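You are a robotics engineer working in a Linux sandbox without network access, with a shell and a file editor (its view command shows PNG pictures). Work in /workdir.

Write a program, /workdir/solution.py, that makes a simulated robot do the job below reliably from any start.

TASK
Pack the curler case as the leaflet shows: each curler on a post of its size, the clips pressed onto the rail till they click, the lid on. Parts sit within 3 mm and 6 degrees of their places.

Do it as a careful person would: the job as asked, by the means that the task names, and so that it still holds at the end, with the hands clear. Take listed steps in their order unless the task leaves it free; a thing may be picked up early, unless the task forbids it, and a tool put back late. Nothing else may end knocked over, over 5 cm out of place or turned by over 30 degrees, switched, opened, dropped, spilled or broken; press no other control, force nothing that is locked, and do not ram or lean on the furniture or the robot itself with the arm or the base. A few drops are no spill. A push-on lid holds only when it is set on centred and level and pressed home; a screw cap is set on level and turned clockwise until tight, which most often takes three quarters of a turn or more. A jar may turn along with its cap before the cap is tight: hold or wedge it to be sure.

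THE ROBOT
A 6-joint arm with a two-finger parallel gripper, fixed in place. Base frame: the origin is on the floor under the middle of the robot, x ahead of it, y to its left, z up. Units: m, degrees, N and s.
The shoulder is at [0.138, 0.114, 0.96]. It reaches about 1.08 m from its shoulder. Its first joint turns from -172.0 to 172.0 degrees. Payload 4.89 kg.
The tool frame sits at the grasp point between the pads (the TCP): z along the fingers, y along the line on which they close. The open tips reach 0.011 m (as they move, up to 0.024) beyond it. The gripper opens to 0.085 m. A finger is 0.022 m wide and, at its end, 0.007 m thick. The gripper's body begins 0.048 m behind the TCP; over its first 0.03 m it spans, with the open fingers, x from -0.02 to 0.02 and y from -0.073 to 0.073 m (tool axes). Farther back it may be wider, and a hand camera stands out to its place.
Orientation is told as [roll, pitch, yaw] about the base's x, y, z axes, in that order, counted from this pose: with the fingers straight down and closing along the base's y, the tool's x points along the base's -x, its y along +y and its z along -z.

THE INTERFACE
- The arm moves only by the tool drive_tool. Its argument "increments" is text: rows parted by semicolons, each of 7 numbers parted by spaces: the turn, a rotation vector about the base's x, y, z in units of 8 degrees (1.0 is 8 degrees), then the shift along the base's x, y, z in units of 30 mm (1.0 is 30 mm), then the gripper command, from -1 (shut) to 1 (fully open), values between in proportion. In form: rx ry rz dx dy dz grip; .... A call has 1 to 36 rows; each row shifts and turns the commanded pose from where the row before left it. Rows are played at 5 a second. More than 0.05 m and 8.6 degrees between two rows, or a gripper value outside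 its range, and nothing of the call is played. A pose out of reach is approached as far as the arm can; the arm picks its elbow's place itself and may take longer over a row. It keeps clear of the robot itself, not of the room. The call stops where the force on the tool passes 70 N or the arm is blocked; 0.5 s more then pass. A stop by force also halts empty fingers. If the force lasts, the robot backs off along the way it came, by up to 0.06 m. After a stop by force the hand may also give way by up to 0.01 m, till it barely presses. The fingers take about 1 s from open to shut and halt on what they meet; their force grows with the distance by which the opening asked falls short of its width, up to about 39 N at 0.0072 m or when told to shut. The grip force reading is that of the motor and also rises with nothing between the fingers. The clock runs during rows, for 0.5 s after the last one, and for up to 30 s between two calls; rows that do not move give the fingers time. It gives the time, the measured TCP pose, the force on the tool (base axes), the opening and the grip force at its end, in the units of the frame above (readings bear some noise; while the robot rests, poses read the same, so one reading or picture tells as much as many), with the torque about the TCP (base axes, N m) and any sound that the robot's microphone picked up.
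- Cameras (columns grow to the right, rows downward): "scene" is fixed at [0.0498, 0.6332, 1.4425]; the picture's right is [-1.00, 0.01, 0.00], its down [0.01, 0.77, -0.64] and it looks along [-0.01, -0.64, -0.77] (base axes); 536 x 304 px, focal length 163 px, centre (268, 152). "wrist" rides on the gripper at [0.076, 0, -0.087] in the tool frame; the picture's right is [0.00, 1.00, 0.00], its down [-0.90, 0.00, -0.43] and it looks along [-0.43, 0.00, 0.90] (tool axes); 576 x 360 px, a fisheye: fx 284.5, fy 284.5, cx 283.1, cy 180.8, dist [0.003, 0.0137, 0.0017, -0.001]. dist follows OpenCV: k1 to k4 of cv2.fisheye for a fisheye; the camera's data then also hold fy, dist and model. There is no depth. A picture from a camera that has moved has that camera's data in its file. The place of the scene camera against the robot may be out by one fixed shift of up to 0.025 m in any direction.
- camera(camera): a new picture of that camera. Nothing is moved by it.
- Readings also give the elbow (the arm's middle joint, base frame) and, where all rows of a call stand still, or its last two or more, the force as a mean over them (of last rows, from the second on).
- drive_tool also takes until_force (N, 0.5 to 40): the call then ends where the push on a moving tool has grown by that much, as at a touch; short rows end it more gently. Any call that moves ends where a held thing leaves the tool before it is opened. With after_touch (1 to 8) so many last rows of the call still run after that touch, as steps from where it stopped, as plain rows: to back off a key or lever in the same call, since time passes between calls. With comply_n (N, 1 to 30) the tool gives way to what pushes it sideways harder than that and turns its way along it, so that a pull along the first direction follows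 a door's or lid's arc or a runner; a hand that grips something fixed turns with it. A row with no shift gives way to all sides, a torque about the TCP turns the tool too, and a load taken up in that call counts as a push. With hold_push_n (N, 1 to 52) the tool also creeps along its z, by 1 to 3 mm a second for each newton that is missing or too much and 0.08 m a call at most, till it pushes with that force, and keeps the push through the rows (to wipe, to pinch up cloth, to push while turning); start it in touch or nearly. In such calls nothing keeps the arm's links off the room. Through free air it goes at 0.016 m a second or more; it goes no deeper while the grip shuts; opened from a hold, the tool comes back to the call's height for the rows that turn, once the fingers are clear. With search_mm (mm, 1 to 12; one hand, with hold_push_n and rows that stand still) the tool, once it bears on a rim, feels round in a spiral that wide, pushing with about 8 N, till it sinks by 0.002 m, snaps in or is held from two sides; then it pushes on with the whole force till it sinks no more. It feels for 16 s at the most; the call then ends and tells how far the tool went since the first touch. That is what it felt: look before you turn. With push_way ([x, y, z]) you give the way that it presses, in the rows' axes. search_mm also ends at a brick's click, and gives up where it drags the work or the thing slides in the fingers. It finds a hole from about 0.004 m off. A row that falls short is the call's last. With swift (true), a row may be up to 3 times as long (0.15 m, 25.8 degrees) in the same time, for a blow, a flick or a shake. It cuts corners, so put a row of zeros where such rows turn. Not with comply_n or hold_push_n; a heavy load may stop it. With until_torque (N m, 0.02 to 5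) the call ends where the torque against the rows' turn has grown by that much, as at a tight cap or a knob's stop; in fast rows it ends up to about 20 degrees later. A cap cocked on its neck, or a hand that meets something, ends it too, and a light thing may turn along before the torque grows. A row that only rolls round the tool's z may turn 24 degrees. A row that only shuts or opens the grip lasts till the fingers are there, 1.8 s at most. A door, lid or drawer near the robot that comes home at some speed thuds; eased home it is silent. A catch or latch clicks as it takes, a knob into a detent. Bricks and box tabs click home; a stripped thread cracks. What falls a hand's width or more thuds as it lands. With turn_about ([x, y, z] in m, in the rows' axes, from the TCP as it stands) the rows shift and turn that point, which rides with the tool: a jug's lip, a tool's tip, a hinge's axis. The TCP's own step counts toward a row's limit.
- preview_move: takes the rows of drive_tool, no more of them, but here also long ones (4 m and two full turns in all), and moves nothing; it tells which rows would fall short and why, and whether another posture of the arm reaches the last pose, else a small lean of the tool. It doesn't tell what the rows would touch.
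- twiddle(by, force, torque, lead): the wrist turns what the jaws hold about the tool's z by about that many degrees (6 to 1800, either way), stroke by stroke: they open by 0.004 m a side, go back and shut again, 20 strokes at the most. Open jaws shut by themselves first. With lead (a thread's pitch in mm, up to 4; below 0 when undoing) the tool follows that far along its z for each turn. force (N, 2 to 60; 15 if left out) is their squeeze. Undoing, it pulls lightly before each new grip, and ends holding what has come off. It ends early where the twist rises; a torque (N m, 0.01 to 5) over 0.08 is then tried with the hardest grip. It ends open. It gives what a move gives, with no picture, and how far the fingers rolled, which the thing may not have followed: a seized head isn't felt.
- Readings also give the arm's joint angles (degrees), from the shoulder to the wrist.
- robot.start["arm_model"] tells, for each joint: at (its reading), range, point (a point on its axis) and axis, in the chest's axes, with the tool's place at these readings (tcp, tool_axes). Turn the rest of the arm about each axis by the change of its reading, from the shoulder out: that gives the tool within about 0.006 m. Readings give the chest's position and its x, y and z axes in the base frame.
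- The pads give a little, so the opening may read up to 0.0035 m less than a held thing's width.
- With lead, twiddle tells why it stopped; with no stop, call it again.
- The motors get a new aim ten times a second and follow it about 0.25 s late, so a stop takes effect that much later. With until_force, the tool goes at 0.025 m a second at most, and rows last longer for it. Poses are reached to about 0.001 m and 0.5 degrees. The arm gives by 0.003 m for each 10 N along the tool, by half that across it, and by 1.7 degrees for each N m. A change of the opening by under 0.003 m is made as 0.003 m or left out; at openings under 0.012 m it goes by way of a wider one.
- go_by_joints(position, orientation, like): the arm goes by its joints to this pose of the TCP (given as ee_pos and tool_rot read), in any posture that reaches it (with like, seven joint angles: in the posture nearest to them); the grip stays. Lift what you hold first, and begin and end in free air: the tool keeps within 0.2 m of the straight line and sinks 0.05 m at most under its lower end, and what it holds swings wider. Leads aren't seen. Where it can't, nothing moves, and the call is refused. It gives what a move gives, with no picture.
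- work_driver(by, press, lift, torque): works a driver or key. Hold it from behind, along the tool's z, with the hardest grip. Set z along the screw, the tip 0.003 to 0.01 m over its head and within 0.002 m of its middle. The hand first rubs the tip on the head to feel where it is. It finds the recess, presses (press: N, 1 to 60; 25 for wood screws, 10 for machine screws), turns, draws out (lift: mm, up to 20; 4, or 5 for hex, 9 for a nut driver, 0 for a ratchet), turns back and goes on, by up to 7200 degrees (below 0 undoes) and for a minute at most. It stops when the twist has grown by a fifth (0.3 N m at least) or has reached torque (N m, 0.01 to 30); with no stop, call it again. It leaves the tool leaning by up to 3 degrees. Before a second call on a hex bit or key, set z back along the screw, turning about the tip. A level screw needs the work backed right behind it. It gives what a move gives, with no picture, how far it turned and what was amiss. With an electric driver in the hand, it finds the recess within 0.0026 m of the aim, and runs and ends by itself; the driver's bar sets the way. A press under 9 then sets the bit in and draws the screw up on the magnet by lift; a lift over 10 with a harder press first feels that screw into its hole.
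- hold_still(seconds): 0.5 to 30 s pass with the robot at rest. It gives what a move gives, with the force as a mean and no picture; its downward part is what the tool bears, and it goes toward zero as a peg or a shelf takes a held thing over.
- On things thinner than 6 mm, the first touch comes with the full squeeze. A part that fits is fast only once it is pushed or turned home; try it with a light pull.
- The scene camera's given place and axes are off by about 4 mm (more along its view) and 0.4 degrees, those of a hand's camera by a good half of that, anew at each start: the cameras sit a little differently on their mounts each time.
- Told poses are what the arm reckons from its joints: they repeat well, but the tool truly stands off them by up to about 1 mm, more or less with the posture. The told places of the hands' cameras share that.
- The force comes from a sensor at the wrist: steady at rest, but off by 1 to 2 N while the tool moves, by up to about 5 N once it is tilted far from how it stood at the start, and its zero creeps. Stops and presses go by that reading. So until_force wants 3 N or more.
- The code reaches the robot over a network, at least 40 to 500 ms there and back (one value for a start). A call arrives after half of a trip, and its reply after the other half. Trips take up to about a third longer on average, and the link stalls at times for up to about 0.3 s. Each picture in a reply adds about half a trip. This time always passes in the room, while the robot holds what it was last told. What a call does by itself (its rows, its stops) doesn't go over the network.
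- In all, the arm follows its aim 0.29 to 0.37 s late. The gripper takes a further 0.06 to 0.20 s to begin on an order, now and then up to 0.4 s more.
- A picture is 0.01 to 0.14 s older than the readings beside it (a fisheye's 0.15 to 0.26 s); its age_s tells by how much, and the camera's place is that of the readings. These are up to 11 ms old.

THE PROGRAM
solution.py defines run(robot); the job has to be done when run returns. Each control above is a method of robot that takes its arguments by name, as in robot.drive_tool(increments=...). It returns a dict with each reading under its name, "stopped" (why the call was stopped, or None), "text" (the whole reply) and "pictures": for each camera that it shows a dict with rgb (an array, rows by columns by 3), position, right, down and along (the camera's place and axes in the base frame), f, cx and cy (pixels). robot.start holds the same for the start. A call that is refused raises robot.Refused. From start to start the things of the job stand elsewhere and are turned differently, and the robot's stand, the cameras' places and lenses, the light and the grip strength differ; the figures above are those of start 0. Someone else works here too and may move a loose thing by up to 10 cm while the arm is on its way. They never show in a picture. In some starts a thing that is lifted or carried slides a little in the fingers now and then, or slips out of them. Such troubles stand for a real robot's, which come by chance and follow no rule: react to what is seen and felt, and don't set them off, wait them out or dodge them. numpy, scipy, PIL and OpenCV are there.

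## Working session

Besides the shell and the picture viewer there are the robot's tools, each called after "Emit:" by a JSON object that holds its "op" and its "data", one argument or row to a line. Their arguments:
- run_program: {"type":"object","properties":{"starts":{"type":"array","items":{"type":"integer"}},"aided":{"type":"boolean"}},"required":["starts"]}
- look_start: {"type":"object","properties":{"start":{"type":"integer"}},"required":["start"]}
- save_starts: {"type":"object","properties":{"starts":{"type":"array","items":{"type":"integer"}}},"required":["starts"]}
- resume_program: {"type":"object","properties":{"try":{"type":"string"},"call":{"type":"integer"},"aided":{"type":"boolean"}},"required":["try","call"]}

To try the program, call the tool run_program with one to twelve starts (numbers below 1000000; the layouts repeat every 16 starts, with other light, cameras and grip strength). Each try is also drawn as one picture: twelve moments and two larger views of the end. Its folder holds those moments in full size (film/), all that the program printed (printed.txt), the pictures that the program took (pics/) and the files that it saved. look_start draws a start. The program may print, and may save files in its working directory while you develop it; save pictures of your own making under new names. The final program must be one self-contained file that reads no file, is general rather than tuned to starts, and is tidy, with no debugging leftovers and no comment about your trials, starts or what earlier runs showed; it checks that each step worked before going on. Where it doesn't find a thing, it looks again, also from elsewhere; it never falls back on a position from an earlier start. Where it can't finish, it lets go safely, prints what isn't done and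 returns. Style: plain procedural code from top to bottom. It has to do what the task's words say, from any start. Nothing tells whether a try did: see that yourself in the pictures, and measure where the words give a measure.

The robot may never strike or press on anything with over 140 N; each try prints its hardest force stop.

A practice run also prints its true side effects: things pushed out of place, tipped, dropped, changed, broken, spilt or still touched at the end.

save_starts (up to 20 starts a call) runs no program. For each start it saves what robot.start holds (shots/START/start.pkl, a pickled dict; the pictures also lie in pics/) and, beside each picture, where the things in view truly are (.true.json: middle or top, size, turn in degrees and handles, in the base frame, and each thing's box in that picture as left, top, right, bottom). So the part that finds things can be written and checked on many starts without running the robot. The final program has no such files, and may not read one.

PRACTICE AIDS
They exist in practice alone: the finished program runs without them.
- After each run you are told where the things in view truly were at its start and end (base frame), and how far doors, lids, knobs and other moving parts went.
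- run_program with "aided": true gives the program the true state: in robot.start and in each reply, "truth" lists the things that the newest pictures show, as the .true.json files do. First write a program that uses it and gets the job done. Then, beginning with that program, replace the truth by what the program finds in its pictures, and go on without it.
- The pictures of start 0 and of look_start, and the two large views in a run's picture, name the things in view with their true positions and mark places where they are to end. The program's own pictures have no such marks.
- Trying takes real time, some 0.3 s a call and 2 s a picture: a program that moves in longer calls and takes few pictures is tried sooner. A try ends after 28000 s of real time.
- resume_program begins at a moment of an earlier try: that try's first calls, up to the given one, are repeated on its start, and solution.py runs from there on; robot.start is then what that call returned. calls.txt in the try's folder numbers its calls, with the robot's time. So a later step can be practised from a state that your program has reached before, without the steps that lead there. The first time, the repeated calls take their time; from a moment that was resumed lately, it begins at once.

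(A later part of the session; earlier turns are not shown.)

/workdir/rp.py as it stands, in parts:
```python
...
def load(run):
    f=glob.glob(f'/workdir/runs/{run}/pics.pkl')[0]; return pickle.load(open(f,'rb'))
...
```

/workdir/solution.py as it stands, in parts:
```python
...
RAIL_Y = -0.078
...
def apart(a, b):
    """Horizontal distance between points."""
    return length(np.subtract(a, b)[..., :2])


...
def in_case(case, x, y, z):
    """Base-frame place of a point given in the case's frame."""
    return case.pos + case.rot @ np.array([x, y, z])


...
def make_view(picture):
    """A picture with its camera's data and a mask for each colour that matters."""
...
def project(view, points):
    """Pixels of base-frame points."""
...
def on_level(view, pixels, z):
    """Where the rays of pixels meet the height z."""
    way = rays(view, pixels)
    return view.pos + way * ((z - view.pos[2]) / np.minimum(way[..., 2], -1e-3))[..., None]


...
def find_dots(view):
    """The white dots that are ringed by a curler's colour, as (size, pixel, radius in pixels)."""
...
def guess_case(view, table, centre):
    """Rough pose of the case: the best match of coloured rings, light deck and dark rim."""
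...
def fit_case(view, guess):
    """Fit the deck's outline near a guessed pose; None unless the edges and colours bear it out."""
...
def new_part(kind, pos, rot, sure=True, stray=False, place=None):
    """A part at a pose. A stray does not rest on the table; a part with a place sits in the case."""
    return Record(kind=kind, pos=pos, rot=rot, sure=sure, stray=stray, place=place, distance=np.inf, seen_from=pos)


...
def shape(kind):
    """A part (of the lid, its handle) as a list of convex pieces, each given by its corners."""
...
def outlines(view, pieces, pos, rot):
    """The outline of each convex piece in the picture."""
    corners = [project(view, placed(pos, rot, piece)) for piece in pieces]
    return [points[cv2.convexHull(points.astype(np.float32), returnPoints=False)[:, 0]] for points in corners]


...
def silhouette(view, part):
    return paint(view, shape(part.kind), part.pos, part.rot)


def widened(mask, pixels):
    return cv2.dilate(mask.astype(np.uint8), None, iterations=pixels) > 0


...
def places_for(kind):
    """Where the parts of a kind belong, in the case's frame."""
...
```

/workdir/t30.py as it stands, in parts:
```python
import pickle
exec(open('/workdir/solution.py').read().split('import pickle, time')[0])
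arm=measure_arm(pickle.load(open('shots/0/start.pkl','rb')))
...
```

```bash
cd /workdir; md5sum solution.py runs/025_start20005/solution.py; ls runs/025_start20005 runs/025_start20005/film; ls runs/025_start20005/pics | wc -l; ls runs/025_start20005/pics | tail -6; head -3 runs/025_start20005/calls.txt; grep -il -E "left the tool|thud" runs/025*/*.txt; python3 - <<'E'
import glob,cv2,numpy as np
ims=[]
for d in sorted(glob.glob('runs/025*'),key=lambda d:int(d.split('start')[1])):
    im=cv2.imread(d+'/film.png')[600:,640:]
    im=cv2.resize(im,(480,300),interpolation=cv2.INTER_AREA); cv2.putText(im,d.split('start')[1],(4,292),0,.7,(0,0,255),2); ims.append(im)
cv2.imwrite('v/final_ends.png',np.vstack([np.hstack(ims[i:i+3]) for i in range(0,12,3)]))
E
```

```text
0ae4e3f1e5d2a198b90ef2d1a1f3f499  solution.py
0ae4e3f1e5d2a198b90ef2d1a1f3f499  runs/025_start20005/solution.py
runs/025_start20005:
calls.txt
film
film.png
pics
printed.txt
solution.py

runs/025_start20005/film:
00_0s.png
01_54s.png
02_89s.png
03_141s.png
04_221s.png
05_309s.png
06_484s.png
07_633s.png
08_784s.png
09_965s.png
10_1128s.png
11_1333s.png
198
747_wrist.json
747_wrist.png
760_wrist.json
760_wrist.png
767_wrist.json
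767_wrist.png
1 2.2 s drive_tool
2 3.6 s drive_tool
3 3.8 s camera
```

View /workdir/v/final_ends.png

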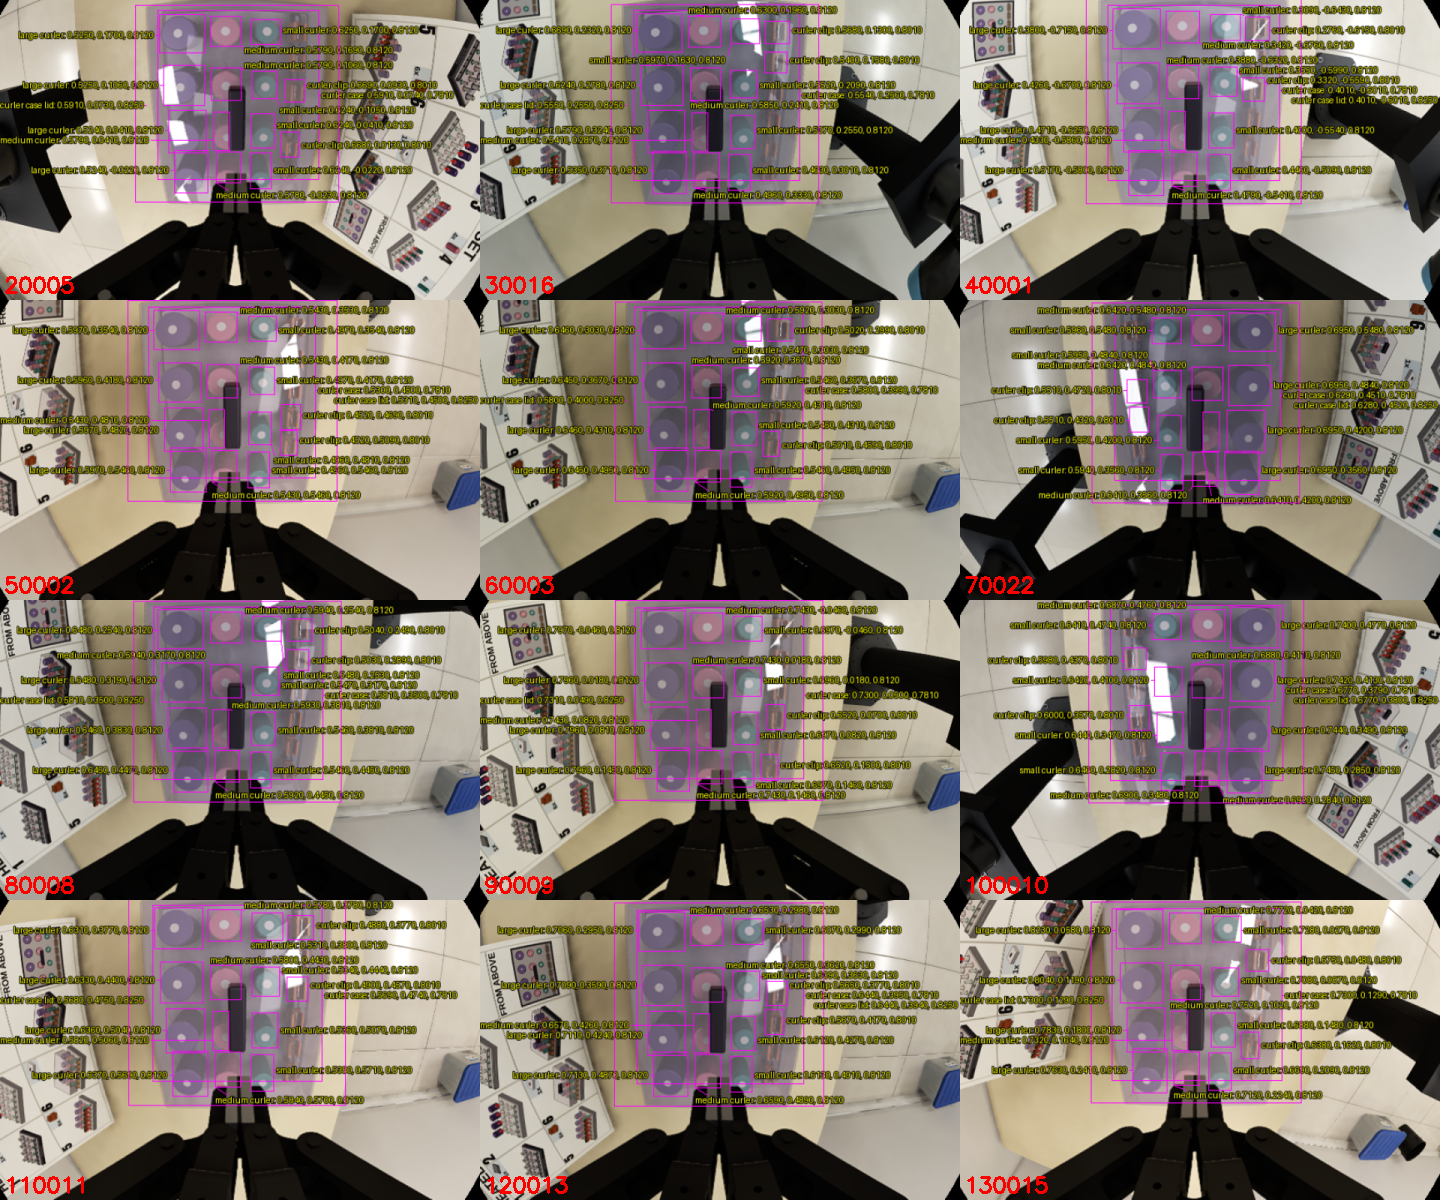

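```bash
cd /workdir; cat > fin.py <<'E'
import glob,json,os
exec(open('/workdir/solution.py').read())
ims=[]
for d in sorted(glob.glob('runs/025*'),key=lambda d:int(d.split('start')[1])):
    files=sorted(glob.glob(d+'/pics/*_wrist.png'),key=lambda f:int(os.path.basename(f).split('_')[0]))
    best=None
    for f in files[::-1][:14]:
        j=json.load(open(f[:-3]+'json')); j['rgb']=cv2.imread(f)[:,:,::-1].copy(); v=make_view(j)
        if len(find_dots(v))<11: continue
        g=guess_case(v,0.74,on_level(v,v.middle,0.78)); c=fit_case(v,g)
        if c and apart(c.pos,v.pos)<0.09: best=(f,v,c,j['rgb']); break
    if not best: print(d,'no open-case picture'); continue
    f,v,c,rgb=best; o=cv2.resize(rgb,None,fx=2,fy=2,interpolation=cv2.INTER_CUBIC); out=[]
    for place in places_for('clip'):
        p=new_part('clip',in_case(c,*place),c.rot); s=silhouette(v,p); m=v.masks['clip']&widened(s,4)
        xs=lambda m: np.percentile(((on_level(v,np.argwhere(m)[:,::-1],0.805)-c.pos)@c.rot)[:,:2],[3,97],axis=0).mean(axis=0)
        out.append((xs(m)-xs(s))*1000)
        ol=cv2.convexHull(np.concatenate(outlines(v,shape('clip'),p.pos,p.rot)).astype(np.float32))[:,0]
        cv2.polylines(o,[np.round(((ol+.5)*2-.5)*16).astype(np.int32)],True,(0,255,0),1,cv2.LINE_AA,4)
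    out=np.array(out); print(d[9:],len(files),'pics; along',out[:,0].round(1),'across',out[:,1].round(1))
    px=project(v,np.array([in_case(c,x,RAIL_Y,0.06) for x in(-.13,.13)]))*2; m=px.mean(axis=0); a=np.degrees(np.arctan2(*(px[1]-px[0])[::-1]))
    M=cv2.getRotationMatrix2D(tuple(m),a,1); M[:,2]+=np.array([320,55])-m; o=cv2.warpAffine(o,M,(640,110)); cv2.putText(o,d.split('start')[1],(2,14),0,.5,(255,255,0),1); ims.append(o)
if len(ims)%2: ims.append(ims[0]*0)
cv2.imwrite('v/final_clips.png',np.vstack([np.hstack(ims[i:i+2]) for i in range(0,len(ims),2)])[:,:,::-1])
E
python3 fin.py; echo; echo "slips in the logged tries:"; grep -c "\] LOST" runs/02[134]*/log.txt | awk -F: '{n+=$2; r+=($2>0)} END {print n" slips in "r" of "NR" tries"}'; md5sum solution.py
```

```text
start20005 98 pics; along [5.7 3.9 3.2 2.  1.6 0.6] across [4.9 4.8 4.6 4.6 4.  4.6]
start30016 86 pics; along [-0.3 -0.5 -0.  -0.4  1.1  0.6] across [0.5 0.6 1.1 0.8 0.4 0.2]
start40001 81 pics; along [-0.9 -3.7 -1.8 -0.8  0.8  2.6] across [-1.1 -0.8 -0.9 -0.9 -1.  -1. ]
start50002 80 pics; along [-0.7 -0.5 -0.1 -0.1  0.3 -0. ] across [0.4 0.7 0.9 1.1 0.6 0.2]
start60003 88 pics; along [-0.6  0.3  0.5  0.9  1.1  1.7] across [1.  0.9 0.8 0.9 0.6 0.4]
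start70022 82 pics; along [-1.5 -0.9  0.4  0.4  1.6  1.6] across [0.9 0.9 1.  1.  0.6 0.4]
start80008 88 pics; along [-0.2 -0.1  0.5  0.5  1.2  1.1] across [0.3 0.6 0.5 0.  0.3 0.2]
start90009 76 pics; along [0.9 0.4 1.3 1.2 1.3 0.2] across [0.4 0.5 0.6 0.7 0.4 0.1]
start100010 81 pics; along [-0.3 -4.  -2.1 -0.8  1.7  2.9] across [-0.9 -0.7 -1.  -0.7 -0.8 -1.3]
start110011 80 pics; along [-0.2 -5.9 -2.9 -1.3  0.3  1.9] across [-0.7 -0.7 -1.  -0.9 -0.7 -0.8]
start120013 78 pics; along [-2.  -1.7 -0.8  0.   0.2  1.4] across [-0.1  0.   0.4  0.  -0.2 -0.3]
start130015 84 pics; along [-2.2 -1.5 -0.4  0.5  1.3  1.3] across [ 0.   0.2  0.1 -0.  -0.2 -0.4]

slips in the logged tries:
11 slips in 7 of 27 tries
0ae4e3f1e5d2a198b90ef2d1a1f3f499  solution.py
```

View /workdir/v/final_clips.png

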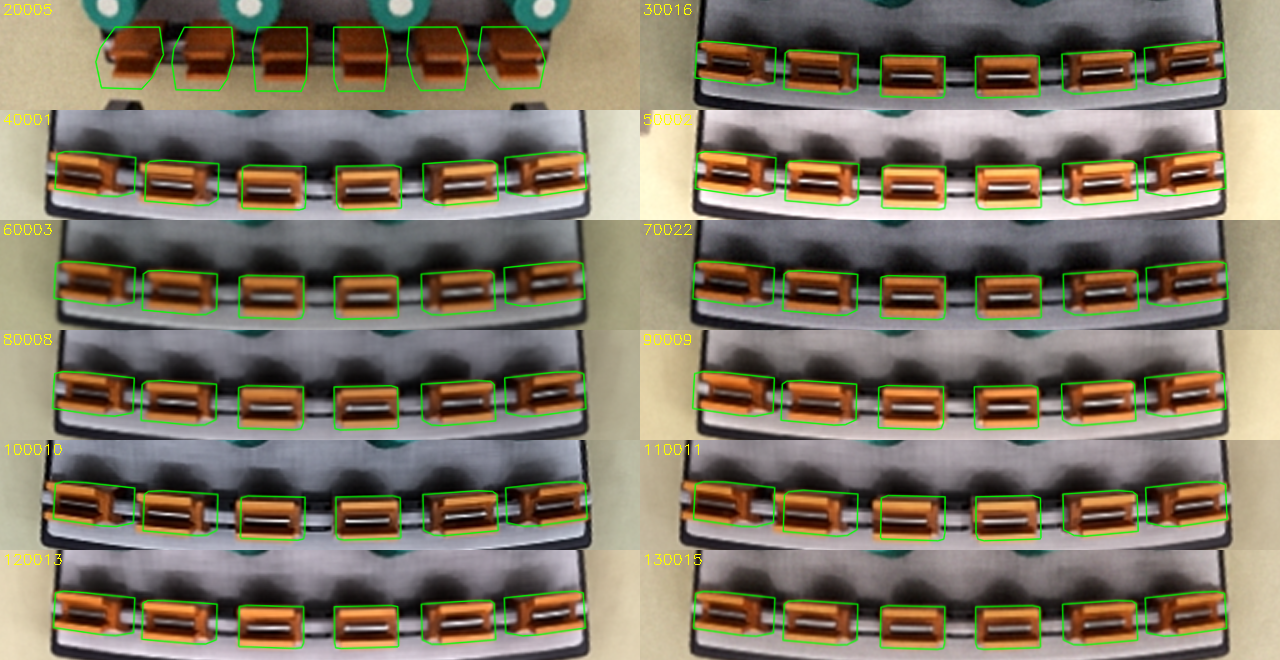

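```bash
cd /workdir && md5sum solution.py && wc -l solution.py && python3 -m py_compile solution.py && echo compiled && grep -nE "open\(|pickle|truth|imwrite|np\.save|np\.load" solution.py; ls runs/025; cat fin.py; for d in runs/025/*/; do echo "$d: $(tail -n 2 $d/printed.txt 2>/dev/null | tr '\n' ' ')"; done
```

```text
0ae4e3f1e5d2a198b90ef2d1a1f3f499  solution.py
1553 solution.py
compiled
import glob,json,os
exec(open('/workdir/solution.py').read())
ims=[]
for d in sorted(glob.glob('runs/025*'),key=lambda d:int(d.split('start')[1])):
    files=sorted(glob.glob(d+'/pics/*_wrist.png'),key=lambda f:int(os.path.basename(f).split('_')[0]))
    best=None
    for f in files[::-1][:14]:
        j=json.load(open(f[:-3]+'json')); j['rgb']=cv2.imread(f)[:,:,::-1].copy(); v=make_view(j)
        if len(find_dots(v))<11: continue
        g=guess_case(v,0.74,on_level(v,v.middle,0.78)); c=fit_case(v,g)
        if c and apart(c.pos,v.pos)<0.09: best=(f,v,c,j['rgb']); break
    if not best: print(d,'no open-case picture'); continue
    f,v,c,rgb=best; o=cv2.resize(rgb,None,fx=2,fy=2,interpolation=cv2.INTER_CUBIC); out=[]
    for place in places_for('clip'):
        p=new_part('clip',in_case(c,*place),c.rot); s=silhouette(v,p); m=v.masks['clip']&widened(s,4)
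        xs=lambda m: np.percentile(((on_level(v,np.argwhere(m)[:,::-1],0.805)-c.pos)@c.rot)[:,:2],[3,97],axis=0).mean(axis=0)
        out.append((xs(m)-xs(s))*1000)
        ol=cv2.convexHull(np.concatenate(outlines(v,shape('clip'),p.pos,p.rot)).astype(np.float32))[:,0]
        cv2.polylines(o,[np.round(((ol+.5)*2-.5)*16).astype(np.int32)],True,(0,255,0),1,cv2.LINE_AA,4)
    out=np.array(out); print(d[9:],len(files),'pics; along',out[:,0].round(1),'across',out[:,1].round(1))
    px=project(v,np.array([in_case(c,x,RAIL_Y,0.06) for x in(-.13,.13)]))*2; m=px.mean(axis=0); a=np.degrees(np.arctan2(*(px[1]-px[0])[::-1]))
    M=cv2.getRotationMatrix2D(tuple(m),a,1); M[:,2]+=np.array([320,55])-m; o=cv2.warpAffine(o,M,(640,110)); cv2.putText(o,d.split('start')[1],(2,14),0,.5,(255,255,0),1); ims.append(o)
if len(ims)%2: ims.append(ims[0]*0)
cv2.imwrite('v/final_clips.png',np.vstack([np.hstack(ims[i:i+2]) for i in range(0,len(ims),2)])[:,:,::-1])
runs/025/*/: ls: cannot access 'runs/025': No such file or directory
```

```bash
cd /workdir && ls -d runs/025* && ls runs/025*start20005 runs/025*start20005/pics | head -120 && grep -n "^def " solution.py
```

```text
runs/025_start100010
runs/025_start110011
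runs/025_start120013
runs/025_start130015
runs/025_start20005
runs/025_start30016
runs/025_start40001
runs/025_start50002
runs/025_start60003
runs/025_start70022
runs/025_start80008
runs/025_start90009
runs/025_start20005:
calls.txt
film
film.png
pics
printed.txt
solution.py

runs/025_start20005/pics:
000_scene.json
000_scene.png
000_wrist.json
000_wrist.png
003_wrist.json
003_wrist.png
007_wrist.json
007_wrist.png
011_wrist.json
011_wrist.png
014_wrist.json
014_wrist.png
018_wrist.json
018_wrist.png
022_wrist.json
022_wrist.png
025_wrist.json
025_wrist.png
029_wrist.json
029_wrist.png
033_wrist.json
033_wrist.png
037_wrist.json
037_wrist.png
042_wrist.json
042_wrist.png
052_wrist.json
052_wrist.png
062_wrist.json
062_wrist.png
067_wrist.json
067_wrist.png
077_wrist.json
077_wrist.png
087_wrist.json
087_wrist.png
092_wrist.json
092_wrist.png
102_wrist.json
102_wrist.png
105_wrist.json
105_wrist.png
110_wrist.json
110_wrist.png
118_wrist.json
118_wrist.png
128_wrist.json
128_wrist.png
133_wrist.json
133_wrist.png
141_wrist.json
141_wrist.png
150_wrist.json
150_wrist.png
155_wrist.json
155_wrist.png
163_wrist.json
163_wrist.png
172_wrist.json
172_wrist.png
176_wrist.json
176_wrist.png
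179_wrist.json
179_wrist.png
190_wrist.json
190_wrist.png
193_wrist.json
193_wrist.png
196_wrist.json
196_wrist.png
201_wrist.json
201_wrist.png
209_wrist.json
209_wrist.png
218_wrist.json
218_wrist.png
222_wrist.json
222_wrist.png
230_wrist.json
230_wrist.png
238_wrist.json
238_wrist.png
243_wrist.json
243_wrist.png
258_wrist.json
258_wrist.png
261_wrist.json
261_wrist.png
276_wrist.json
276_wrist.png
291_wrist.json
291_wrist.png
299_wrist.json
299_wrist.png
307_wrist.json
307_wrist.png
312_wrist.json
312_wrist.png
319_wrist.json
319_wrist.png
328_wrist.json
328_wrist.png
332_wrist.json
332_wrist.png
343_wrist.json
343_wrist.png
346_wrist.json
346_wrist.png
350_wrist.json
350_wrist.png
357_wrist.json
69:def turn(axis, degrees):
75:def heading(degrees):
80:def bearing(vector):
84:def wrap(degrees, period=360.0):
88:def length(vector):
92:def apart(a, b):
97:def at_height(point, z):
101:def angle_between(a, b):
105:def hand(yaw, lean=0.0):
110:def placed(pos, rot, points):
115:def pairs(first, second):
120:def in_case(case, x, y, z):
127:def measure_arm(start):
139:def posture(arm, pos, rot):
163:def tip_reach(opening):
168:def hand_balls(opening):
179:def robot_balls(job, pos, rot, opening):
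187:def obstacles(job, but=None):
206:def clearance(solids, points, radii=0.0):
217:def beyond(corners, points):
223:def by_robot(job, corners):
228:def overhang(job, points, radii):
235:def pose_cost(job, pos, rot, opening, but=None, least=0.001, lowest=0.008):
254:def balanced(rgb):
266:def make_view(picture):
284:def apply_mount(view, mount):
291:def lens_stretch(view, angle):
295:def project(view, points):
304:def rays(view, pixels):
315:def on_level(view, pixels, z):
321:def sample(view, layer, points):
327:def blind_spots(view, balls, radii):
338:def level_grid(centre, z, half, step):
345:def pixels_across(view, size, point):
349:def shows_dot(view, top):
355:def find_dots(view):
384:def guess_case(view, table, centre):
409:def deck_edge_offsets(view, case, reach):
432:def fit_case(view, guess):
456:def over_case(job, point, margin=0.0):
460:def inward(job):
467:def find_leaflet(job, cells, bare):
485:def note_table(job, view):
498:def new_part(kind, pos, rot, sure=True, stray=False, place=None):
503:def slab(half_x, *edges):
508:def block(half_x, left, right, low, high):
512:def drum(radius, low, high):
517:def shape(kind):
529:def bulk(kind):
537:def rests(kind):
547:def outlines(view, pieces, pos, rot):
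553:def paint(view, pieces, pos, rot):
560:def silhouette(view, part):
564:def widened(mask, pixels):
568:def covered(view, parts):
575:def off_outline(view, pieces, pos, rot, pixels):
585:def filled(view, blob):
592:def border(blob, hidden):
600:def fit_blob(view, blob, kind, level, hidden):
628:def blobs(view, mask, kind, level):
641:def fit_parts(view, kind, level, hidden):
647:def tell_ends(view, curler):
659:def find_parts(job, view):
680:def vanished(view, part):
689:def missing(job, kind):
693:def doubt(part):
698:def forget(job, part):
703:def note_parts(job, view):
732:def evidence(job, view, kind):
751:def likeliest_spot(job, views, kind, ruled_out=()):
765:def fit_stray(job, views, kind, spot):
786:def tool_pose(job):
791:def play(job, rows, **limits):
800:def settle(job):
810:def drive(job, poses, step=0.045, **limits):
827:def set_fingers(job, opening):
832:def feel_down(job, pos, force=4):
837:def lean_and_yaw(rot):
845:def glide(job, start, end):
863:def moving_balls(job, pos, rot, opening):
873:def travel(job, pos, rot, opening=None):
901:def look(job):
913:def look_from(job, cameras, rots, extra=0):
922:def look_at(job, point, distance, yaws=ALL_YAWS, leans=(-30, -15, 0, 15), unlike=()):
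932:def table_from_dots(first, second):
944:def calibrate(job, views):
970:def likely_places(job):
983:def find_curlers(job):
1006:def view_case(job, guess, attempt=0):
1014:def locate_case(job, guess):
1033:def look_for_parts(job, views, point, distance, leans=(-30, -15, 0, 15)):
1042:def examine(job, kind, spot):
1057:def search(job, kind):
1080:def survey(job):
1109:def upright(part):
1113:def closing_lines(part, purpose):
1126:def grasps(part, purpose):
1157:def best_grasp(job, part, purpose, keep=None):
1173:def holding(job):
1177:def let_go(job, room):
1182:def seen_again(job, part):
1193:def approach(job, grasp):
1205:def take(job, grasp):
1225:def note_loss(job):
1235:def free_spots(job, margin):
1242:def set_down(job, lean):
1279:def draw_nearer(job, lid):
1287:def plan_part(job, part):
1300:def plan_step(job, kind):
1320:def places_for(kind):
1329:def free_places(job, kind):
1333:def in_place(job, kind, place):
1337:def shows_seated(view, part, expected):
1349:def check_case(job):
1361:def case_unmoved(job, view):
1376:def packing_pose(job, place):
1386:def bring_over(job, place, height):
1401:def slide_home(job, pose):
1413:def seat_curler(job, place):
1422:def press_home(job, most):
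1432:def press_with_tips(job, part, yaws, most):
1444:def seat_clip(job, place):
1461:def lid_is_home(job, lid):
1473:def seat_lid(job, place):
1496:def do_step(job, planned):
1511:def lid_covers_case(job):
1515:def pack(job):
1532:def withdraw(job):
1541:def run(robot):
```

```bash
cd /workdir && sed -n 1,520p solution.py
```

```text
"""Pack the heated curler set: twelve curlers, six clips, the lid.

Lengths are in metres and angles in degrees. A pose is a position and a rotation matrix in
the base frame. Everything that is known about the cell is measured at run time and kept in
the record `job`; the constants below describe only the product and the hand.
"""
from functools import cache
from itertools import product
from types import SimpleNamespace as Record

import cv2
import numpy as np
from scipy import ndimage
from scipy.optimize import differential_evolution, least_squares
from scipy.spatial import ConvexHull
from scipy.spatial.transform import Rotation

UP = np.array([0.0, 0.0, 1.0])
FLIP = np.diag([1.0, -1.0, -1.0])

# The case, in its own frame: x along the rail, y from the rail to the large posts, z from the table.
CASE_HALF = (0.136, 0.106)
DECK_HALF = (0.128, 0.098)
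DECK_ROUNDING = 0.0035
LEDGE_Z, DECK_Z, RAIL_Z, POST_Z = 0.034, 0.042, 0.060, 0.082
POST_X = (-0.096, -0.032, 0.032, 0.096)
POST_Y = {"large": 0.066, "medium": 0.012, "small": -0.034}
POST_RADIUS = {"large": 0.011, "medium": 0.0085, "small": 0.006}
RAIL_Y = -0.078
SLOT_X = (-0.10, -0.06, -0.02, 0.02, 0.06, 0.10)

# The loose parts. Their frames lie at their middles (the lid's in its handle), with z up when packed.
SIZES = ("large", "medium", "small")
CURLER_RADIUS = {"large": 0.0205, "medium": 0.017, "small": 0.0135}
HALF_SIZE = {size: np.array([radius, radius, 0.030]) for size, radius in CURLER_RADIUS.items()}
HALF_SIZE.update(clip=np.array([0.013, 0.0085, 0.0185]), lid=np.array([0.035, 0.009, 0.013]))
NEEDED = {"large": 4, "medium": 4, "small": 4, "clip": 6, "lid": 1}
NAMES = {"large": "large curler", "medium": "medium curler", "small": "small curler", "clip": "clip", "lid": "lid"}
CURLER_HEIGHT = 0.060
DOT_RADIUS = 0.005
LID_HALF = (0.132, 0.102)
LID_HEIGHT = 0.076

# The leaflet on its stand, as a slab that leans back from its lower edge.
LEAFLET_HALF = np.array([0.03, 0.22, 0.15])
LEAFLET_LEAN = 26
MAP_HALF, MAP_STEP = 1.3, 0.01

# Hue range (degrees) and least saturation of each kind of part, in a balanced picture.
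COLOURS = {"large": (245, 295, 0.27), "medium": (322, 364, 0.22), "small": (145, 200, 0.25), "clip": (6, 36, 0.4)}
TABLE_TINT = np.array([1.07, 1.0, 0.82])
USUAL_TABLE = 0.75

# The hand, in the tool frame.
FULL_OPENING = 0.085
FINGERS_DOWN = np.diag([-1.0, 1.0, -1.0])
CAMERA_PLACE = np.array([0.076, 0.0, -0.087])
CAMERA_AIM = np.array([-0.429, 0.0, 0.903])
LINK_RADIUS = 0.052
SAFE_HEIGHT = 0.115
SLIDE_ROOM = 0.008
LONGEST_SLIDE = 0.028
MOST_STEPS = 90
ALL_YAWS = np.arange(0, 360, 15)


# ---------------------------------------------------------------- geometry

def turn(axis, degrees):
    """Rotation matrices about "x", "y" or "z", for one angle or many."""
    vectors = np.multiply.outer(degrees, np.eye(3)["xyz".index(axis)])
    return Rotation.from_rotvec(vectors, degrees=True).as_matrix()


def heading(degrees):
    angle = np.radians(degrees)
    return np.stack([np.cos(angle), np.sin(angle), 0 * angle], axis=-1)


def bearing(vector):
    return np.degrees(np.arctan2(vector[..., 1], vector[..., 0]))


def wrap(degrees, period=360.0):
    return (degrees + period / 2) % period - period / 2


def length(vector):
    return np.linalg.norm(vector, axis=-1)


def apart(a, b):
    """Horizontal distance between points."""
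    return length(np.subtract(a, b)[..., :2])


def at_height(point, z):
    return np.array([point[0], point[1], z])


def angle_between(a, b):
    return np.degrees(Rotation.from_matrix(a @ b.T).magnitude())


def hand(yaw, lean=0.0):
    """Tool rotation; the camera lies towards yaw + 180 and a positive lean raises it."""
    return turn("z", yaw) @ turn("y", lean) @ FINGERS_DOWN


def placed(pos, rot, points):
    """Base-frame places of points that ride with one pose or many."""
    return pos[..., None, :] + points @ np.swapaxes(rot, -1, -2)


def pairs(first, second):
    """Two flat arrays that hold every pairing of the given values."""
    return np.repeat(first, len(second), axis=0), np.concatenate([second] * len(first))


def in_case(case, x, y, z):
    """Base-frame place of a point given in the case's frame."""
    return case.pos + case.rot @ np.array([x, y, z])


# ---------------------------------------------------------------- the arm and the room it needs

def measure_arm(start):
    """Link lengths of the arm, from the joint axes that the robot tells."""
    model = start["arm_model"]
    points, tcp = np.add(model["point"], start["chest position"]), np.add(model["tcp"], start["chest position"])
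    side, along = np.array(model["axis"][1]), np.array(model["axis"][6])
    hand_length = (tcp - points[5]) @ along
    joints = [points[1], points[3], points[4], tcp - hand_length * along]
    upper, fore, wrist = np.linalg.norm(np.cross(np.diff(joints, axis=0), side), axis=1)
    return Record(shoulder=points[0], upper=upper, fore=fore, wrist=wrist, hand=hand_length,
                  offset=(points[5] - points[0]) @ side)


def posture(arm, pos, rot):
    """The arm at one or many tool poses: is it at ease, its first and last joint angle, its links."""
    along = rot[..., 2]
    outer = pos - arm.hand * along
    out = outer - arm.shoulder
    swing = bearing(out) - np.degrees(np.arcsin(np.minimum(arm.offset / apart(outer, arm.shoulder), 1)))
    side = heading(swing + 90)
    link = np.cross(side, along)
    spread = length(link)
    link = link / spread[..., None]
    inner = outer + arm.wrist * link
    end = inner - arm.offset * side
    stretch = length(end - arm.shoulder)
    way = (end - arm.shoulder) / stretch[..., None]
    ahead = (stretch ** 2 + arm.upper ** 2 - arm.fore ** 2) / (2 * stretch)
    rise = np.sqrt(np.maximum(arm.upper ** 2 - ahead ** 2, 0))
    elbow = arm.shoulder + way * ahead[..., None] + np.cross(way, side) * rise[..., None]
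    roll = np.degrees(np.arctan2((np.cross(link, rot[..., 0]) * along).sum(-1), (link * rot[..., 0]).sum(-1)))
    links = [outer + 0.05 * along, outer, inner, (inner + end) / 2] + [end + t * (elbow - end) for t in (0, 0.25, 0.5)]
    spare = arm.upper + arm.fore - stretch
    return Record(stretch=stretch, spare=spare, swing=swing, roll=roll, links=np.stack(links, axis=-2),
                  easy=(spare > 0.005) & (stretch > 0.26) & (spread > 0.45) & (np.abs(roll) < 168))


def tip_reach(opening):
    """How far the finger tips stand beyond the TCP."""
    return np.interp(opening, (0, 0.017, 0.03, 0.043, 0.06, 0.085), (0.0238, 0.0243, 0.0238, 0.0222, 0.0193, 0.011))


def hand_balls(opening):
    """Balls (x, y, z, radius) in the tool frame that fill the fingers, the palm and the camera."""
    half, tip = opening / 2, tip_reach(opening)
    finger = [(x, half + 0.0035, tip - 0.0035, 0.0035) for x in (-0.0075, 0, 0.0075)]
    finger += [(x, half + 0.0065, tip - back, 0.0065) for x in (-0.0045, 0.0045) for back in (0.012, 0.022, 0.032)]
    finger += [(0, half + 0.016, tip - 0.054, 0.016), (0, 0.035 + 0.45 * half, -0.063, 0.02)]
    palm = [(0, 0, -0.068, 0.024), (0, 0, -0.1, 0.04), (0, 0, -0.14, 0.04), (0.083, 0, -0.1, 0.028),
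            (-0.042, 0, -0.11, 0.022)]
    return np.array([(x, side * y, z, radius) for x, y, z, radius in finger for side in (-1, 1)] + palm)


def robot_balls(job, pos, rot, opening):
    """Base-frame middles and radii of the balls that fill the hand and the wrist."""
    balls = hand_balls(opening)
    links = posture(job.arm, pos, rot).links
    return (np.concatenate([placed(pos, rot, balls[:, :3]), links], axis=-2),
            np.concatenate([balls[:, 3], np.full(links.shape[-2], LINK_RADIUS)]))


def obstacles(job, but=None):
    """Everything known on the table, as (middle, rotation, half sizes, corner radius)."""
    solids = [(job.leaflet.pos, job.leaflet.rot, LEAFLET_HALF + 0.01, 0)] if job.leaflet else []
    for part in job.parts + job.seated:
        if part is but:
            continue
        solids.append((part.pos, part.rot, HALF_SIZE[part.kind], CURLER_RADIUS.get(part.kind, 0)))
        if part.kind == "lid":
            middle = part.pos - UP * (HALF_SIZE["lid"][2] + LID_HEIGHT / 2)
            solids.append((middle, part.rot, (*LID_HALF, LID_HEIGHT / 2), 0))
    if job.case:
        blocks = [(0, 0, (*CASE_HALF, LEDGE_Z), 0), (0, 0, (*DECK_HALF, DECK_Z), 0),
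                  (0, RAIL_Y, (0.122, 0.003, RAIL_Z), 0)]
        blocks += [(x, POST_Y[size], (radius, radius, POST_Z), radius)
                   for size, radius in POST_RADIUS.items() for x in POST_X]
        solids += [(in_case(job.case, x, y, 0), job.case.rot, half, radius) for x, y, half, radius in blocks]
    return solids


def clearance(solids, points, radii=0.0):
    """Least gap between the solids and each set of balls; gaps over 0.1 m count as that."""
    gap = np.full(points.shape[:-1], 0.1 + np.max(radii))
    for middle, rot, half, corner in solids:
        near = length(points - middle) < length(np.array(half)) + 0.1 + np.max(radii)
        over = np.maximum(np.abs((points[near] - middle) @ rot) - half + (corner, corner, 0), 0)
        sideways = np.maximum(np.hypot(over[:, 0], over[:, 1]) - corner, 0)
        gap[near] = np.minimum(gap[near], np.hypot(sideways, over[:, 2]))
    return np.minimum((gap - radii).min(axis=-1), 0.1)


def beyond(corners, points):
    """How far points lie outside the level outline that encloses the corners."""
    edges = ConvexHull(np.array(corners)[:, :2]).equations
    return (points[..., :2] @ edges[:, :2].T + edges[:, 2]).max(axis=-1)


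def by_robot(job, corners):
    """An outline's corners together with the open air round the robot."""
    return list(corners) + list(job.arm.shoulder + 0.35 * heading(np.arange(0, 360, 30)))


def overhang(job, points, radii):
    """How far each set of balls comes past the table's side and back edges, where a wall may stand."""
    if job.outline is None:
        return np.zeros(len(points))
    return np.maximum((beyond(by_robot(job, job.outline), points) + radii).max(axis=-1) + 0.01, 0)


def pose_cost(job, pos, rot, opening, but=None, least=0.001, lowest=0.008):
    """How awkward tool poses are: tight, leaning, at full stretch, or out where walls may be."""
    arm = posture(job.arm, pos, rot)
    cost = np.full(len(pos), np.inf)
    if not arm.easy.any():
        return cost
    points, radii = robot_balls(job, pos[arm.easy], rot[arm.easy], opening)
    gap = clearance(obstacles(job, but), points, radii)
    height = (points[..., 2] - radii - job.table)[:, radii > 0.01].min(axis=1)
    outside = (beyond(by_robot(job, job.ground), points) + radii - 0.2 * (points[..., 2] - job.table)).max(axis=1)
    lean = np.degrees(np.arccos(np.clip(-rot[arm.easy, 2, 2], -1, 1)))
    tight = 0.01 / np.maximum(gap, 0.001) + 0.003 / np.maximum(height - lowest, 0.003) + 0.01 / arm.spare[arm.easy]
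    exposed = 30 * np.maximum(outside, 0) + 200 * overhang(job, points, radii)
    cost[arm.easy] = np.where((gap > least) & (height > lowest) & (outside < 0.09), tight + lean / 60 + exposed, np.inf)
    return cost + np.abs(arm.roll - job.reply["joint angles"][6]) / 300 + np.maximum(np.abs(arm.roll) - 140, 0) / 30


# ---------------------------------------------------------------- pictures

def balanced(rgb):
    """Scale the channels so that the table top has its usual tint and a brightness of one."""
    image = cv2.GaussianBlur(rgb.astype(np.float32), (0, 0), 0.6) + 1
    pixels = image[::3, ::3].reshape(-1, 3)
    redness, yellowness = np.log(pixels[:, 0] / pixels[:, 1]), np.log(pixels[:, 1] / pixels[:, 2])
    woody = (pixels[:, 1] > 70) & (redness > -0.12) & (redness < 0.33) & (yellowness < 0.65)
    if woody.sum() < 100:
        return image / 180
    woody &= np.abs(yellowness - np.percentile(yellowness[woody], 85) + 0.02) < 0.07
    return image * (TABLE_TINT / np.median(pixels[woody], axis=0)).astype(np.float32)


def make_view(picture):
    """A picture with its camera's data and a mask for each colour that matters."""
    image = balanced(picture["rgb"])
    hue, saturation, value = cv2.split(cv2.cvtColor(image, cv2.COLOR_RGB2HSV))
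    chroma = saturation * value
    masks = {kind: ((hue - low) % 360 < high - low) & (saturation > least) & (chroma > 0.05)
             for kind, (low, high, least) in COLOURS.items()}
    masks["clip"] &= saturation + 0.27 * value > 0.76
    masks["table"] = (hue > 29) & (hue < 62) & (saturation > 0.15) & (value > 0.25) & ~masks["clip"]
    masks["deck"] = (saturation < 0.2) & (value > 0.42) & (image[..., 2] > 0.92 * image[..., 1])
    masks["lid"] = (value < 0.45) & (chroma < 0.1)
    left, _, right = np.linalg.svd(np.array([picture["right"], picture["down"], picture["along"]]).T)
    return Record(image=image, masks=masks, told_pos=np.array(picture["position"]), told_axes=left @ right,
                  pos=np.array(picture["position"]), axes=left @ right, lens=picture.get("dist"),
                  focus=np.array([picture["f"], picture.get("fy", picture["f"])]),
                  middle=np.array([picture["cx"], picture["cy"]]))


def apply_mount(view, mount):
    """Correct a view's told pose by a shift and a turn in the camera's own axes."""
    view.pos = view.told_pos + view.told_axes @ mount[:3]
    view.axes = view.told_axes @ Rotation.from_rotvec(mount[3:6]).as_matrix()
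    return view


def lens_stretch(view, angle):
    return 1 + sum(k * angle ** (2 * i + 2) for i, k in enumerate(view.lens))


def project(view, points):
    """Pixels of base-frame points."""
    local = (np.asarray(points) - view.pos) @ view.axes
    off_axis = np.hypot(local[..., 0], local[..., 1]) + 1e-12
    angle = np.minimum(np.arctan2(off_axis, local[..., 2]), 1.5)
    radius = np.tan(angle) if view.lens is None else angle * lens_stretch(view, angle)
    return view.middle + view.focus * local[..., :2] * (radius / off_axis)[..., None]


def rays(view, pixels):
    """Unit base-frame directions of pixels."""
    flat = (np.asarray(pixels, float) - view.middle) / view.focus
    radius = np.hypot(flat[..., 0], flat[..., 1])[..., None] + 1e-12
    angle = np.arctan(radius)
    if view.lens is not None:
        for _ in range(6):
            angle = radius / lens_stretch(view, angle)
    return np.concatenate([flat / radius * np.sin(angle), np.cos(angle)], axis=-1) @ view.axes.T


def on_level(view, pixels, z):
    """Where the rays of pixels meet the height z."""
    way = rays(view, pixels)
    return view.pos + way * ((z - view.pos[2]) / np.minimum(way[..., 2], -1e-3))[..., None]


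def sample(view, layer, points):
    """Values of an image layer at base-frame points; zero outside the picture."""
    pixels = project(view, points)
    return ndimage.map_coordinates(layer.astype(np.float32), [pixels[..., 1], pixels[..., 0]], order=1)


def blind_spots(view, balls, radii):
    """Mask of the picture's rim and of what the given balls hide."""
    canvas = np.ones(view.image.shape[:2], np.uint8)
    canvas[2:-2, 2:-2] = 0
    for middle, radius in zip(balls, radii):
        if (middle - view.pos) @ view.axes[:, 2] > radius:
            pixel = np.round(project(view, middle)).astype(int)
            cv2.circle(canvas, pixel.tolist(), int(pixels_across(view, radius + 0.002, middle)), 1, -1)
    return canvas > 0


def level_grid(centre, z, half, step):
    """Points on a level square, indexed by x and y."""
    ticks = np.arange(-round(half / step), round(half / step) + 1) * step
    x, y = np.meshgrid(centre[0] + ticks, centre[1] + ticks, indexing="ij")
    return np.stack([x, y, np.full_like(x, z)], axis=-1)


def pixels_across(view, size, point):
    return size * view.focus[0] / length(point - view.pos)


def shows_dot(view, top):
    """Whether a curler's light dot is seen at this point."""
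    inner, outer = (sample(view, view.image.min(axis=2), top + radius * heading(ALL_YAWS)) for radius in (0.002, 0.009))
    return inner.min() > 1.15 * np.percentile(outer, 80) + 0.04


def find_dots(view):
    """The white dots that are ringed by a curler's colour, as (size, pixel, radius in pixels)."""
    white = view.image.min(axis=2)
    dots = []
    for size in SIZES:
        mask = view.masks[size]
        holes, _ = ndimage.label(ndimage.binary_fill_holes(mask) & ~mask)
        for label, box in enumerate(ndimage.find_objects(holes), 1):
            hole = holes[box] == label
            radius = np.sqrt(hole.sum() / np.pi)
            row, column = np.add(ndimage.center_of_mass(hole), (box[0].start, box[1].start))
            reach = int(1.3 * radius + 2.5)
            top, left = int(round(row)) - reach, int(round(column)) - reach
            if min(top, left) < 0 or radius < 1.2 or hole.mean() < 0.55:
                continue
            patch = white[top:top + 2 * reach + 1, left:left + 2 * reach + 1]
            rows, columns = np.indices(patch.shape) + np.array([top, left])[:, None, None]
            near = np.hypot(rows - row, columns - column) < 1.2 * radius + 2
            low, high = np.percentile(patch[near], 25), patch[near].max()
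            if high < 0.55 or high - low < 0.15:
                continue
            weight = np.clip((patch - low) / (high - low) - 0.35, 0, 0.4) * near
            pixel = np.array([(weight * columns).sum(), (weight * rows).sum()]) / weight.sum()
            dots.append((size, pixel, np.sqrt(weight.sum() / 0.4 / np.pi)))
    return dots


# ---------------------------------------------------------------- finding the case

def guess_case(view, table, centre):
    """Rough pose of the case: the best match of coloured rings, light deck and dark rim."""
    step, pad = 0.004, 45
    grid = level_grid(centre, table + DECK_Z, 0.55, step)
    layers = {name: cv2.GaussianBlur(sample(view, view.masks[name], grid), (0, 0), 1.2)
              for name in SIZES + ("deck", "lid")}
    for size in SIZES:
        layers[size] = np.minimum(cv2.GaussianBlur(layers[size], (0, 0), 1.6) * 3, 1) * 2
    marks = [(size, x, POST_Y[size]) for size in SIZES for x in POST_X]
    marks += [("deck", x, y) for x in (-0.118, -0.064, 0, 0.064, 0.118) for y in (-0.056, -0.012, 0.036, 0.088)]
    marks += [("lid", x, side * 0.102) for x in np.linspace(-0.12, 0.12, 5) for side in (-1, 1)]
    marks += [("lid", side * 0.132, y) for y in np.linspace(-0.08, 0.08, 4) for side in (-1, 1)]
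    span = len(grid) - 2 * pad
    best = (-1, None, None)
    for yaw in range(0, 360, 3):
        rot, score = turn("z", yaw), 0
        for name, x, y in marks:
            i, j = np.round(rot[:2, :2] @ (x, y) / step).astype(int) + pad
            score = score + layers[name][i:i + span, j:j + span]
        if score.max() > best[0]:
            i, j = np.unravel_index(score.argmax(), score.shape)
            best = (score.max(), at_height(grid[i + pad, j + pad], table), rot)
    return Record(pos=best[1], rot=best[2], score=best[0])


def deck_edge_offsets(view, case, reach):
    """Points round the deck's outline, their outward normals, and how far out the edge is seen."""
    sides = [((x, side * DECK_HALF[1]), (0, side)) for x in np.arange(-0.118, 0.119, 0.004) for side in (-1, 1)]
    sides += [((side * DECK_HALF[0], y), (side, 0)) for y in np.arange(-0.088, 0.089, 0.004) for side in (-1, 1)]
    places = np.array([[*place, 0] for place, _ in sides]) @ case.rot.T + case.pos
    normals = np.array([[*normal, 0] for _, normal in sides]) @ case.rot.T
    slope = ((places - view.pos) * normals).sum(axis=1) / (view.pos[2] - case.pos[2] - DECK_Z)
    places[:, 2] += np.where(slope < 0, LEDGE_Z, DECK_Z - DECK_ROUNDING)
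    places += normals * DECK_ROUNDING * (np.hypot(1, np.maximum(slope, 0)) - 1)[:, None]
    step, gap = 0.0002, 14
    steps = np.arange(-round(reach / step) - gap, round(reach / step) + gap + 1) * step
    lines = places[:, None] + normals[:, None] * steps[None, :, None]
    light = sample(view, view.image.mean(axis=2), lines)
    deck = sample(view, view.masks["deck"], lines)
    drop = -ndimage.gaussian_filter1d(light, 3, axis=1, order=1)[:, gap:-gap]
    outer, inner = light[:, 2 * gap:], light[:, :-2 * gap]
    drop *= (deck[:, :-2 * gap] > 0.5) & (outer < 0.55 * inner) & (outer > 0)
    behind_rail = (normals @ case.rot[:, 1] < -0.5) & (slope > 0.3)
    seen = (drop.max(axis=1) > 0) & (slope > -0.4) & ~behind_rail
    peak = np.maximum(drop[seen] - 0.7 * drop[seen].max(axis=1, keepdims=True), 0)
    return places[seen], normals[seen], peak @ steps[gap:-gap] / peak.sum(axis=1)


def fit_case(view, guess):
    """Fit the deck's outline near a guessed pose; None unless the edges and colours bear it out."""
    case = Record(pos=guess.pos, rot=guess.rot)
    for reach in (0.012, 0.006, 0.003, 0.003):
        places, normals, offsets = deck_edge_offsets(view, case, reach)
        if len(offsets) < 40:
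            return None
        levers = np.cross(places - case.pos, normals)[:, 2]
        model = np.column_stack([normals[:, :2], levers, np.ones(len(levers))])
        limits = np.array([np.inf, np.inf, np.inf, 0.0008])
        fit = least_squares(lambda v: np.append(model @ v - offsets, v[3]), np.zeros(4), bounds=(-limits, limits),
                            loss="cauchy", f_scale=reach / 6, x_scale=0.001, gtol=None)
        case.pos = case.pos + (fit.x[0], fit.x[1], 0)
        case.rot = turn("z", np.degrees(fit.x[2])) @ case.rot
    agree = np.abs(fit.fun[:-1]) < 0.001
    if np.abs(normals[agree] @ case.rot[:, :2]).sum(axis=0).min() < 9:
        return None
    rings = [sample(view, view.masks[size], np.array([in_case(case, x, POST_Y[size], DECK_Z)
                                                      + heading(a) * (POST_RADIUS[size] + 0.003)
                                                      for a in range(0, 360, 30)])).mean()
             for size in ("large", "small") for x in POST_X]
    return case if np.sum(np.array(rings) > 0.2) >= 3 else None


def over_case(job, point, margin=0.0):
    return bool(np.all(np.abs((point - job.case.pos) @ job.case.rot)[:2] < np.add(CASE_HALF, margin)))


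def inward(job):
    """The level direction across the case that points to the robot's side."""
    return job.case.rot[:, 1] * np.sign((job.arm.shoulder - job.case.pos) @ job.case.rot[:, 1])


# ---------------------------------------------------------------- the table's outline and the leaflet

def find_leaflet(job, cells, bare):
    """Pose of the leaflet: a patch of its width that hides the table, with bare table before and beside it."""
    job.leaflet = None
    unexplained = (beyond(job.outline, cells) < 0) & (clearance(obstacles(job), cells[..., None, :]) > 0.01)
    marks = np.where(bare, -1, unexplained).astype(np.float32)
    pattern = np.pad(np.ones((14, round(2 * LEAFLET_HALF[1] / MAP_STEP) - 1)), ((3, 0), (3, 3)), constant_values=-1)
    best, leaflet = 0.5 * pattern.size, None
    for rot in turn("z", bearing(-inward(job)) + np.arange(-36, 37, 2)):
        grid = placed(job.case.pos, rot, level_grid((0.35, 0), 0, 0.55, MAP_STEP))
        values = ndimage.map_coordinates(marks, (grid - cells[0, 0]).transpose(2, 0, 1)[:2] / MAP_STEP, order=1)
        score = cv2.filter2D(values, -1, pattern, anchor=(pattern.shape[1] // 2, 3), borderType=cv2.BORDER_CONSTANT)
        if score.max() > best:
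            best, tilted = score.max(), rot @ turn("y", LEAFLET_LEAN)
            edge = grid.reshape(-1, 3)[score.argmax()] - rot[:, 0] * MAP_STEP / 2
            leaflet = Record(pos=edge + tilted @ (LEAFLET_HALF * (1, 0, 1)), rot=tilted)
    return leaflet


def note_table(job, view):
    """Let a picture vote on where the table top is bare; its outline and the leaflet follow from the votes."""
    cells = level_grid(job.arm.shoulder, job.table, MAP_HALF, MAP_STEP)
    wood = ndimage.binary_opening(view.masks["table"] & (view.image[..., 1] > 0.4), iterations=2)
    job.votes = job.votes + sample(view, np.where(wood, 1, -0.35) * ~view.blind, cells)
    known = beyond(job.ground, cells) < 0
    top = cells[ndimage.binary_propagation(known, mask=known | ndimage.binary_opening(job.votes > 0, iterations=3))]
    job.outline = top[ConvexHull(top[:, :2]).vertices]
    job.leaflet = find_leaflet(job, cells, job.votes > 0)


# ---------------------------------------------------------------- the shapes of the parts

def new_part(kind, pos, rot, sure=True, stray=False, place=None):
    """A part at a pose. A stray does not rest on the table; a part with a place sits in the case."""
    return Record(kind=kind, pos=pos, rot=rot, sure=sure, stray=stray, place=place, distance=np.inf, seen_from=pos)


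def slab(half_x, *edges):
    """Corners of a solid that spans +-half_x over the given (y, z) corners."""
    return np.array([(x, y, z) for x in (-half_x, half_x) for y, z in edges])


def block(half_x, left, right, low, high):
    return slab(half_x, (left, low), (right, low), (right, high), (left, high))


def drum(radius, low, high):
    return np.concatenate([radius * heading(ALL_YAWS) + UP * end for end in (low, high)])


@cache
def shape(kind):
    """A part (of the lid, its handle) as a list of convex pieces, each given by its corners."""
    x, y, z = HALF_SIZE[kind]
    if kind in SIZES:
```

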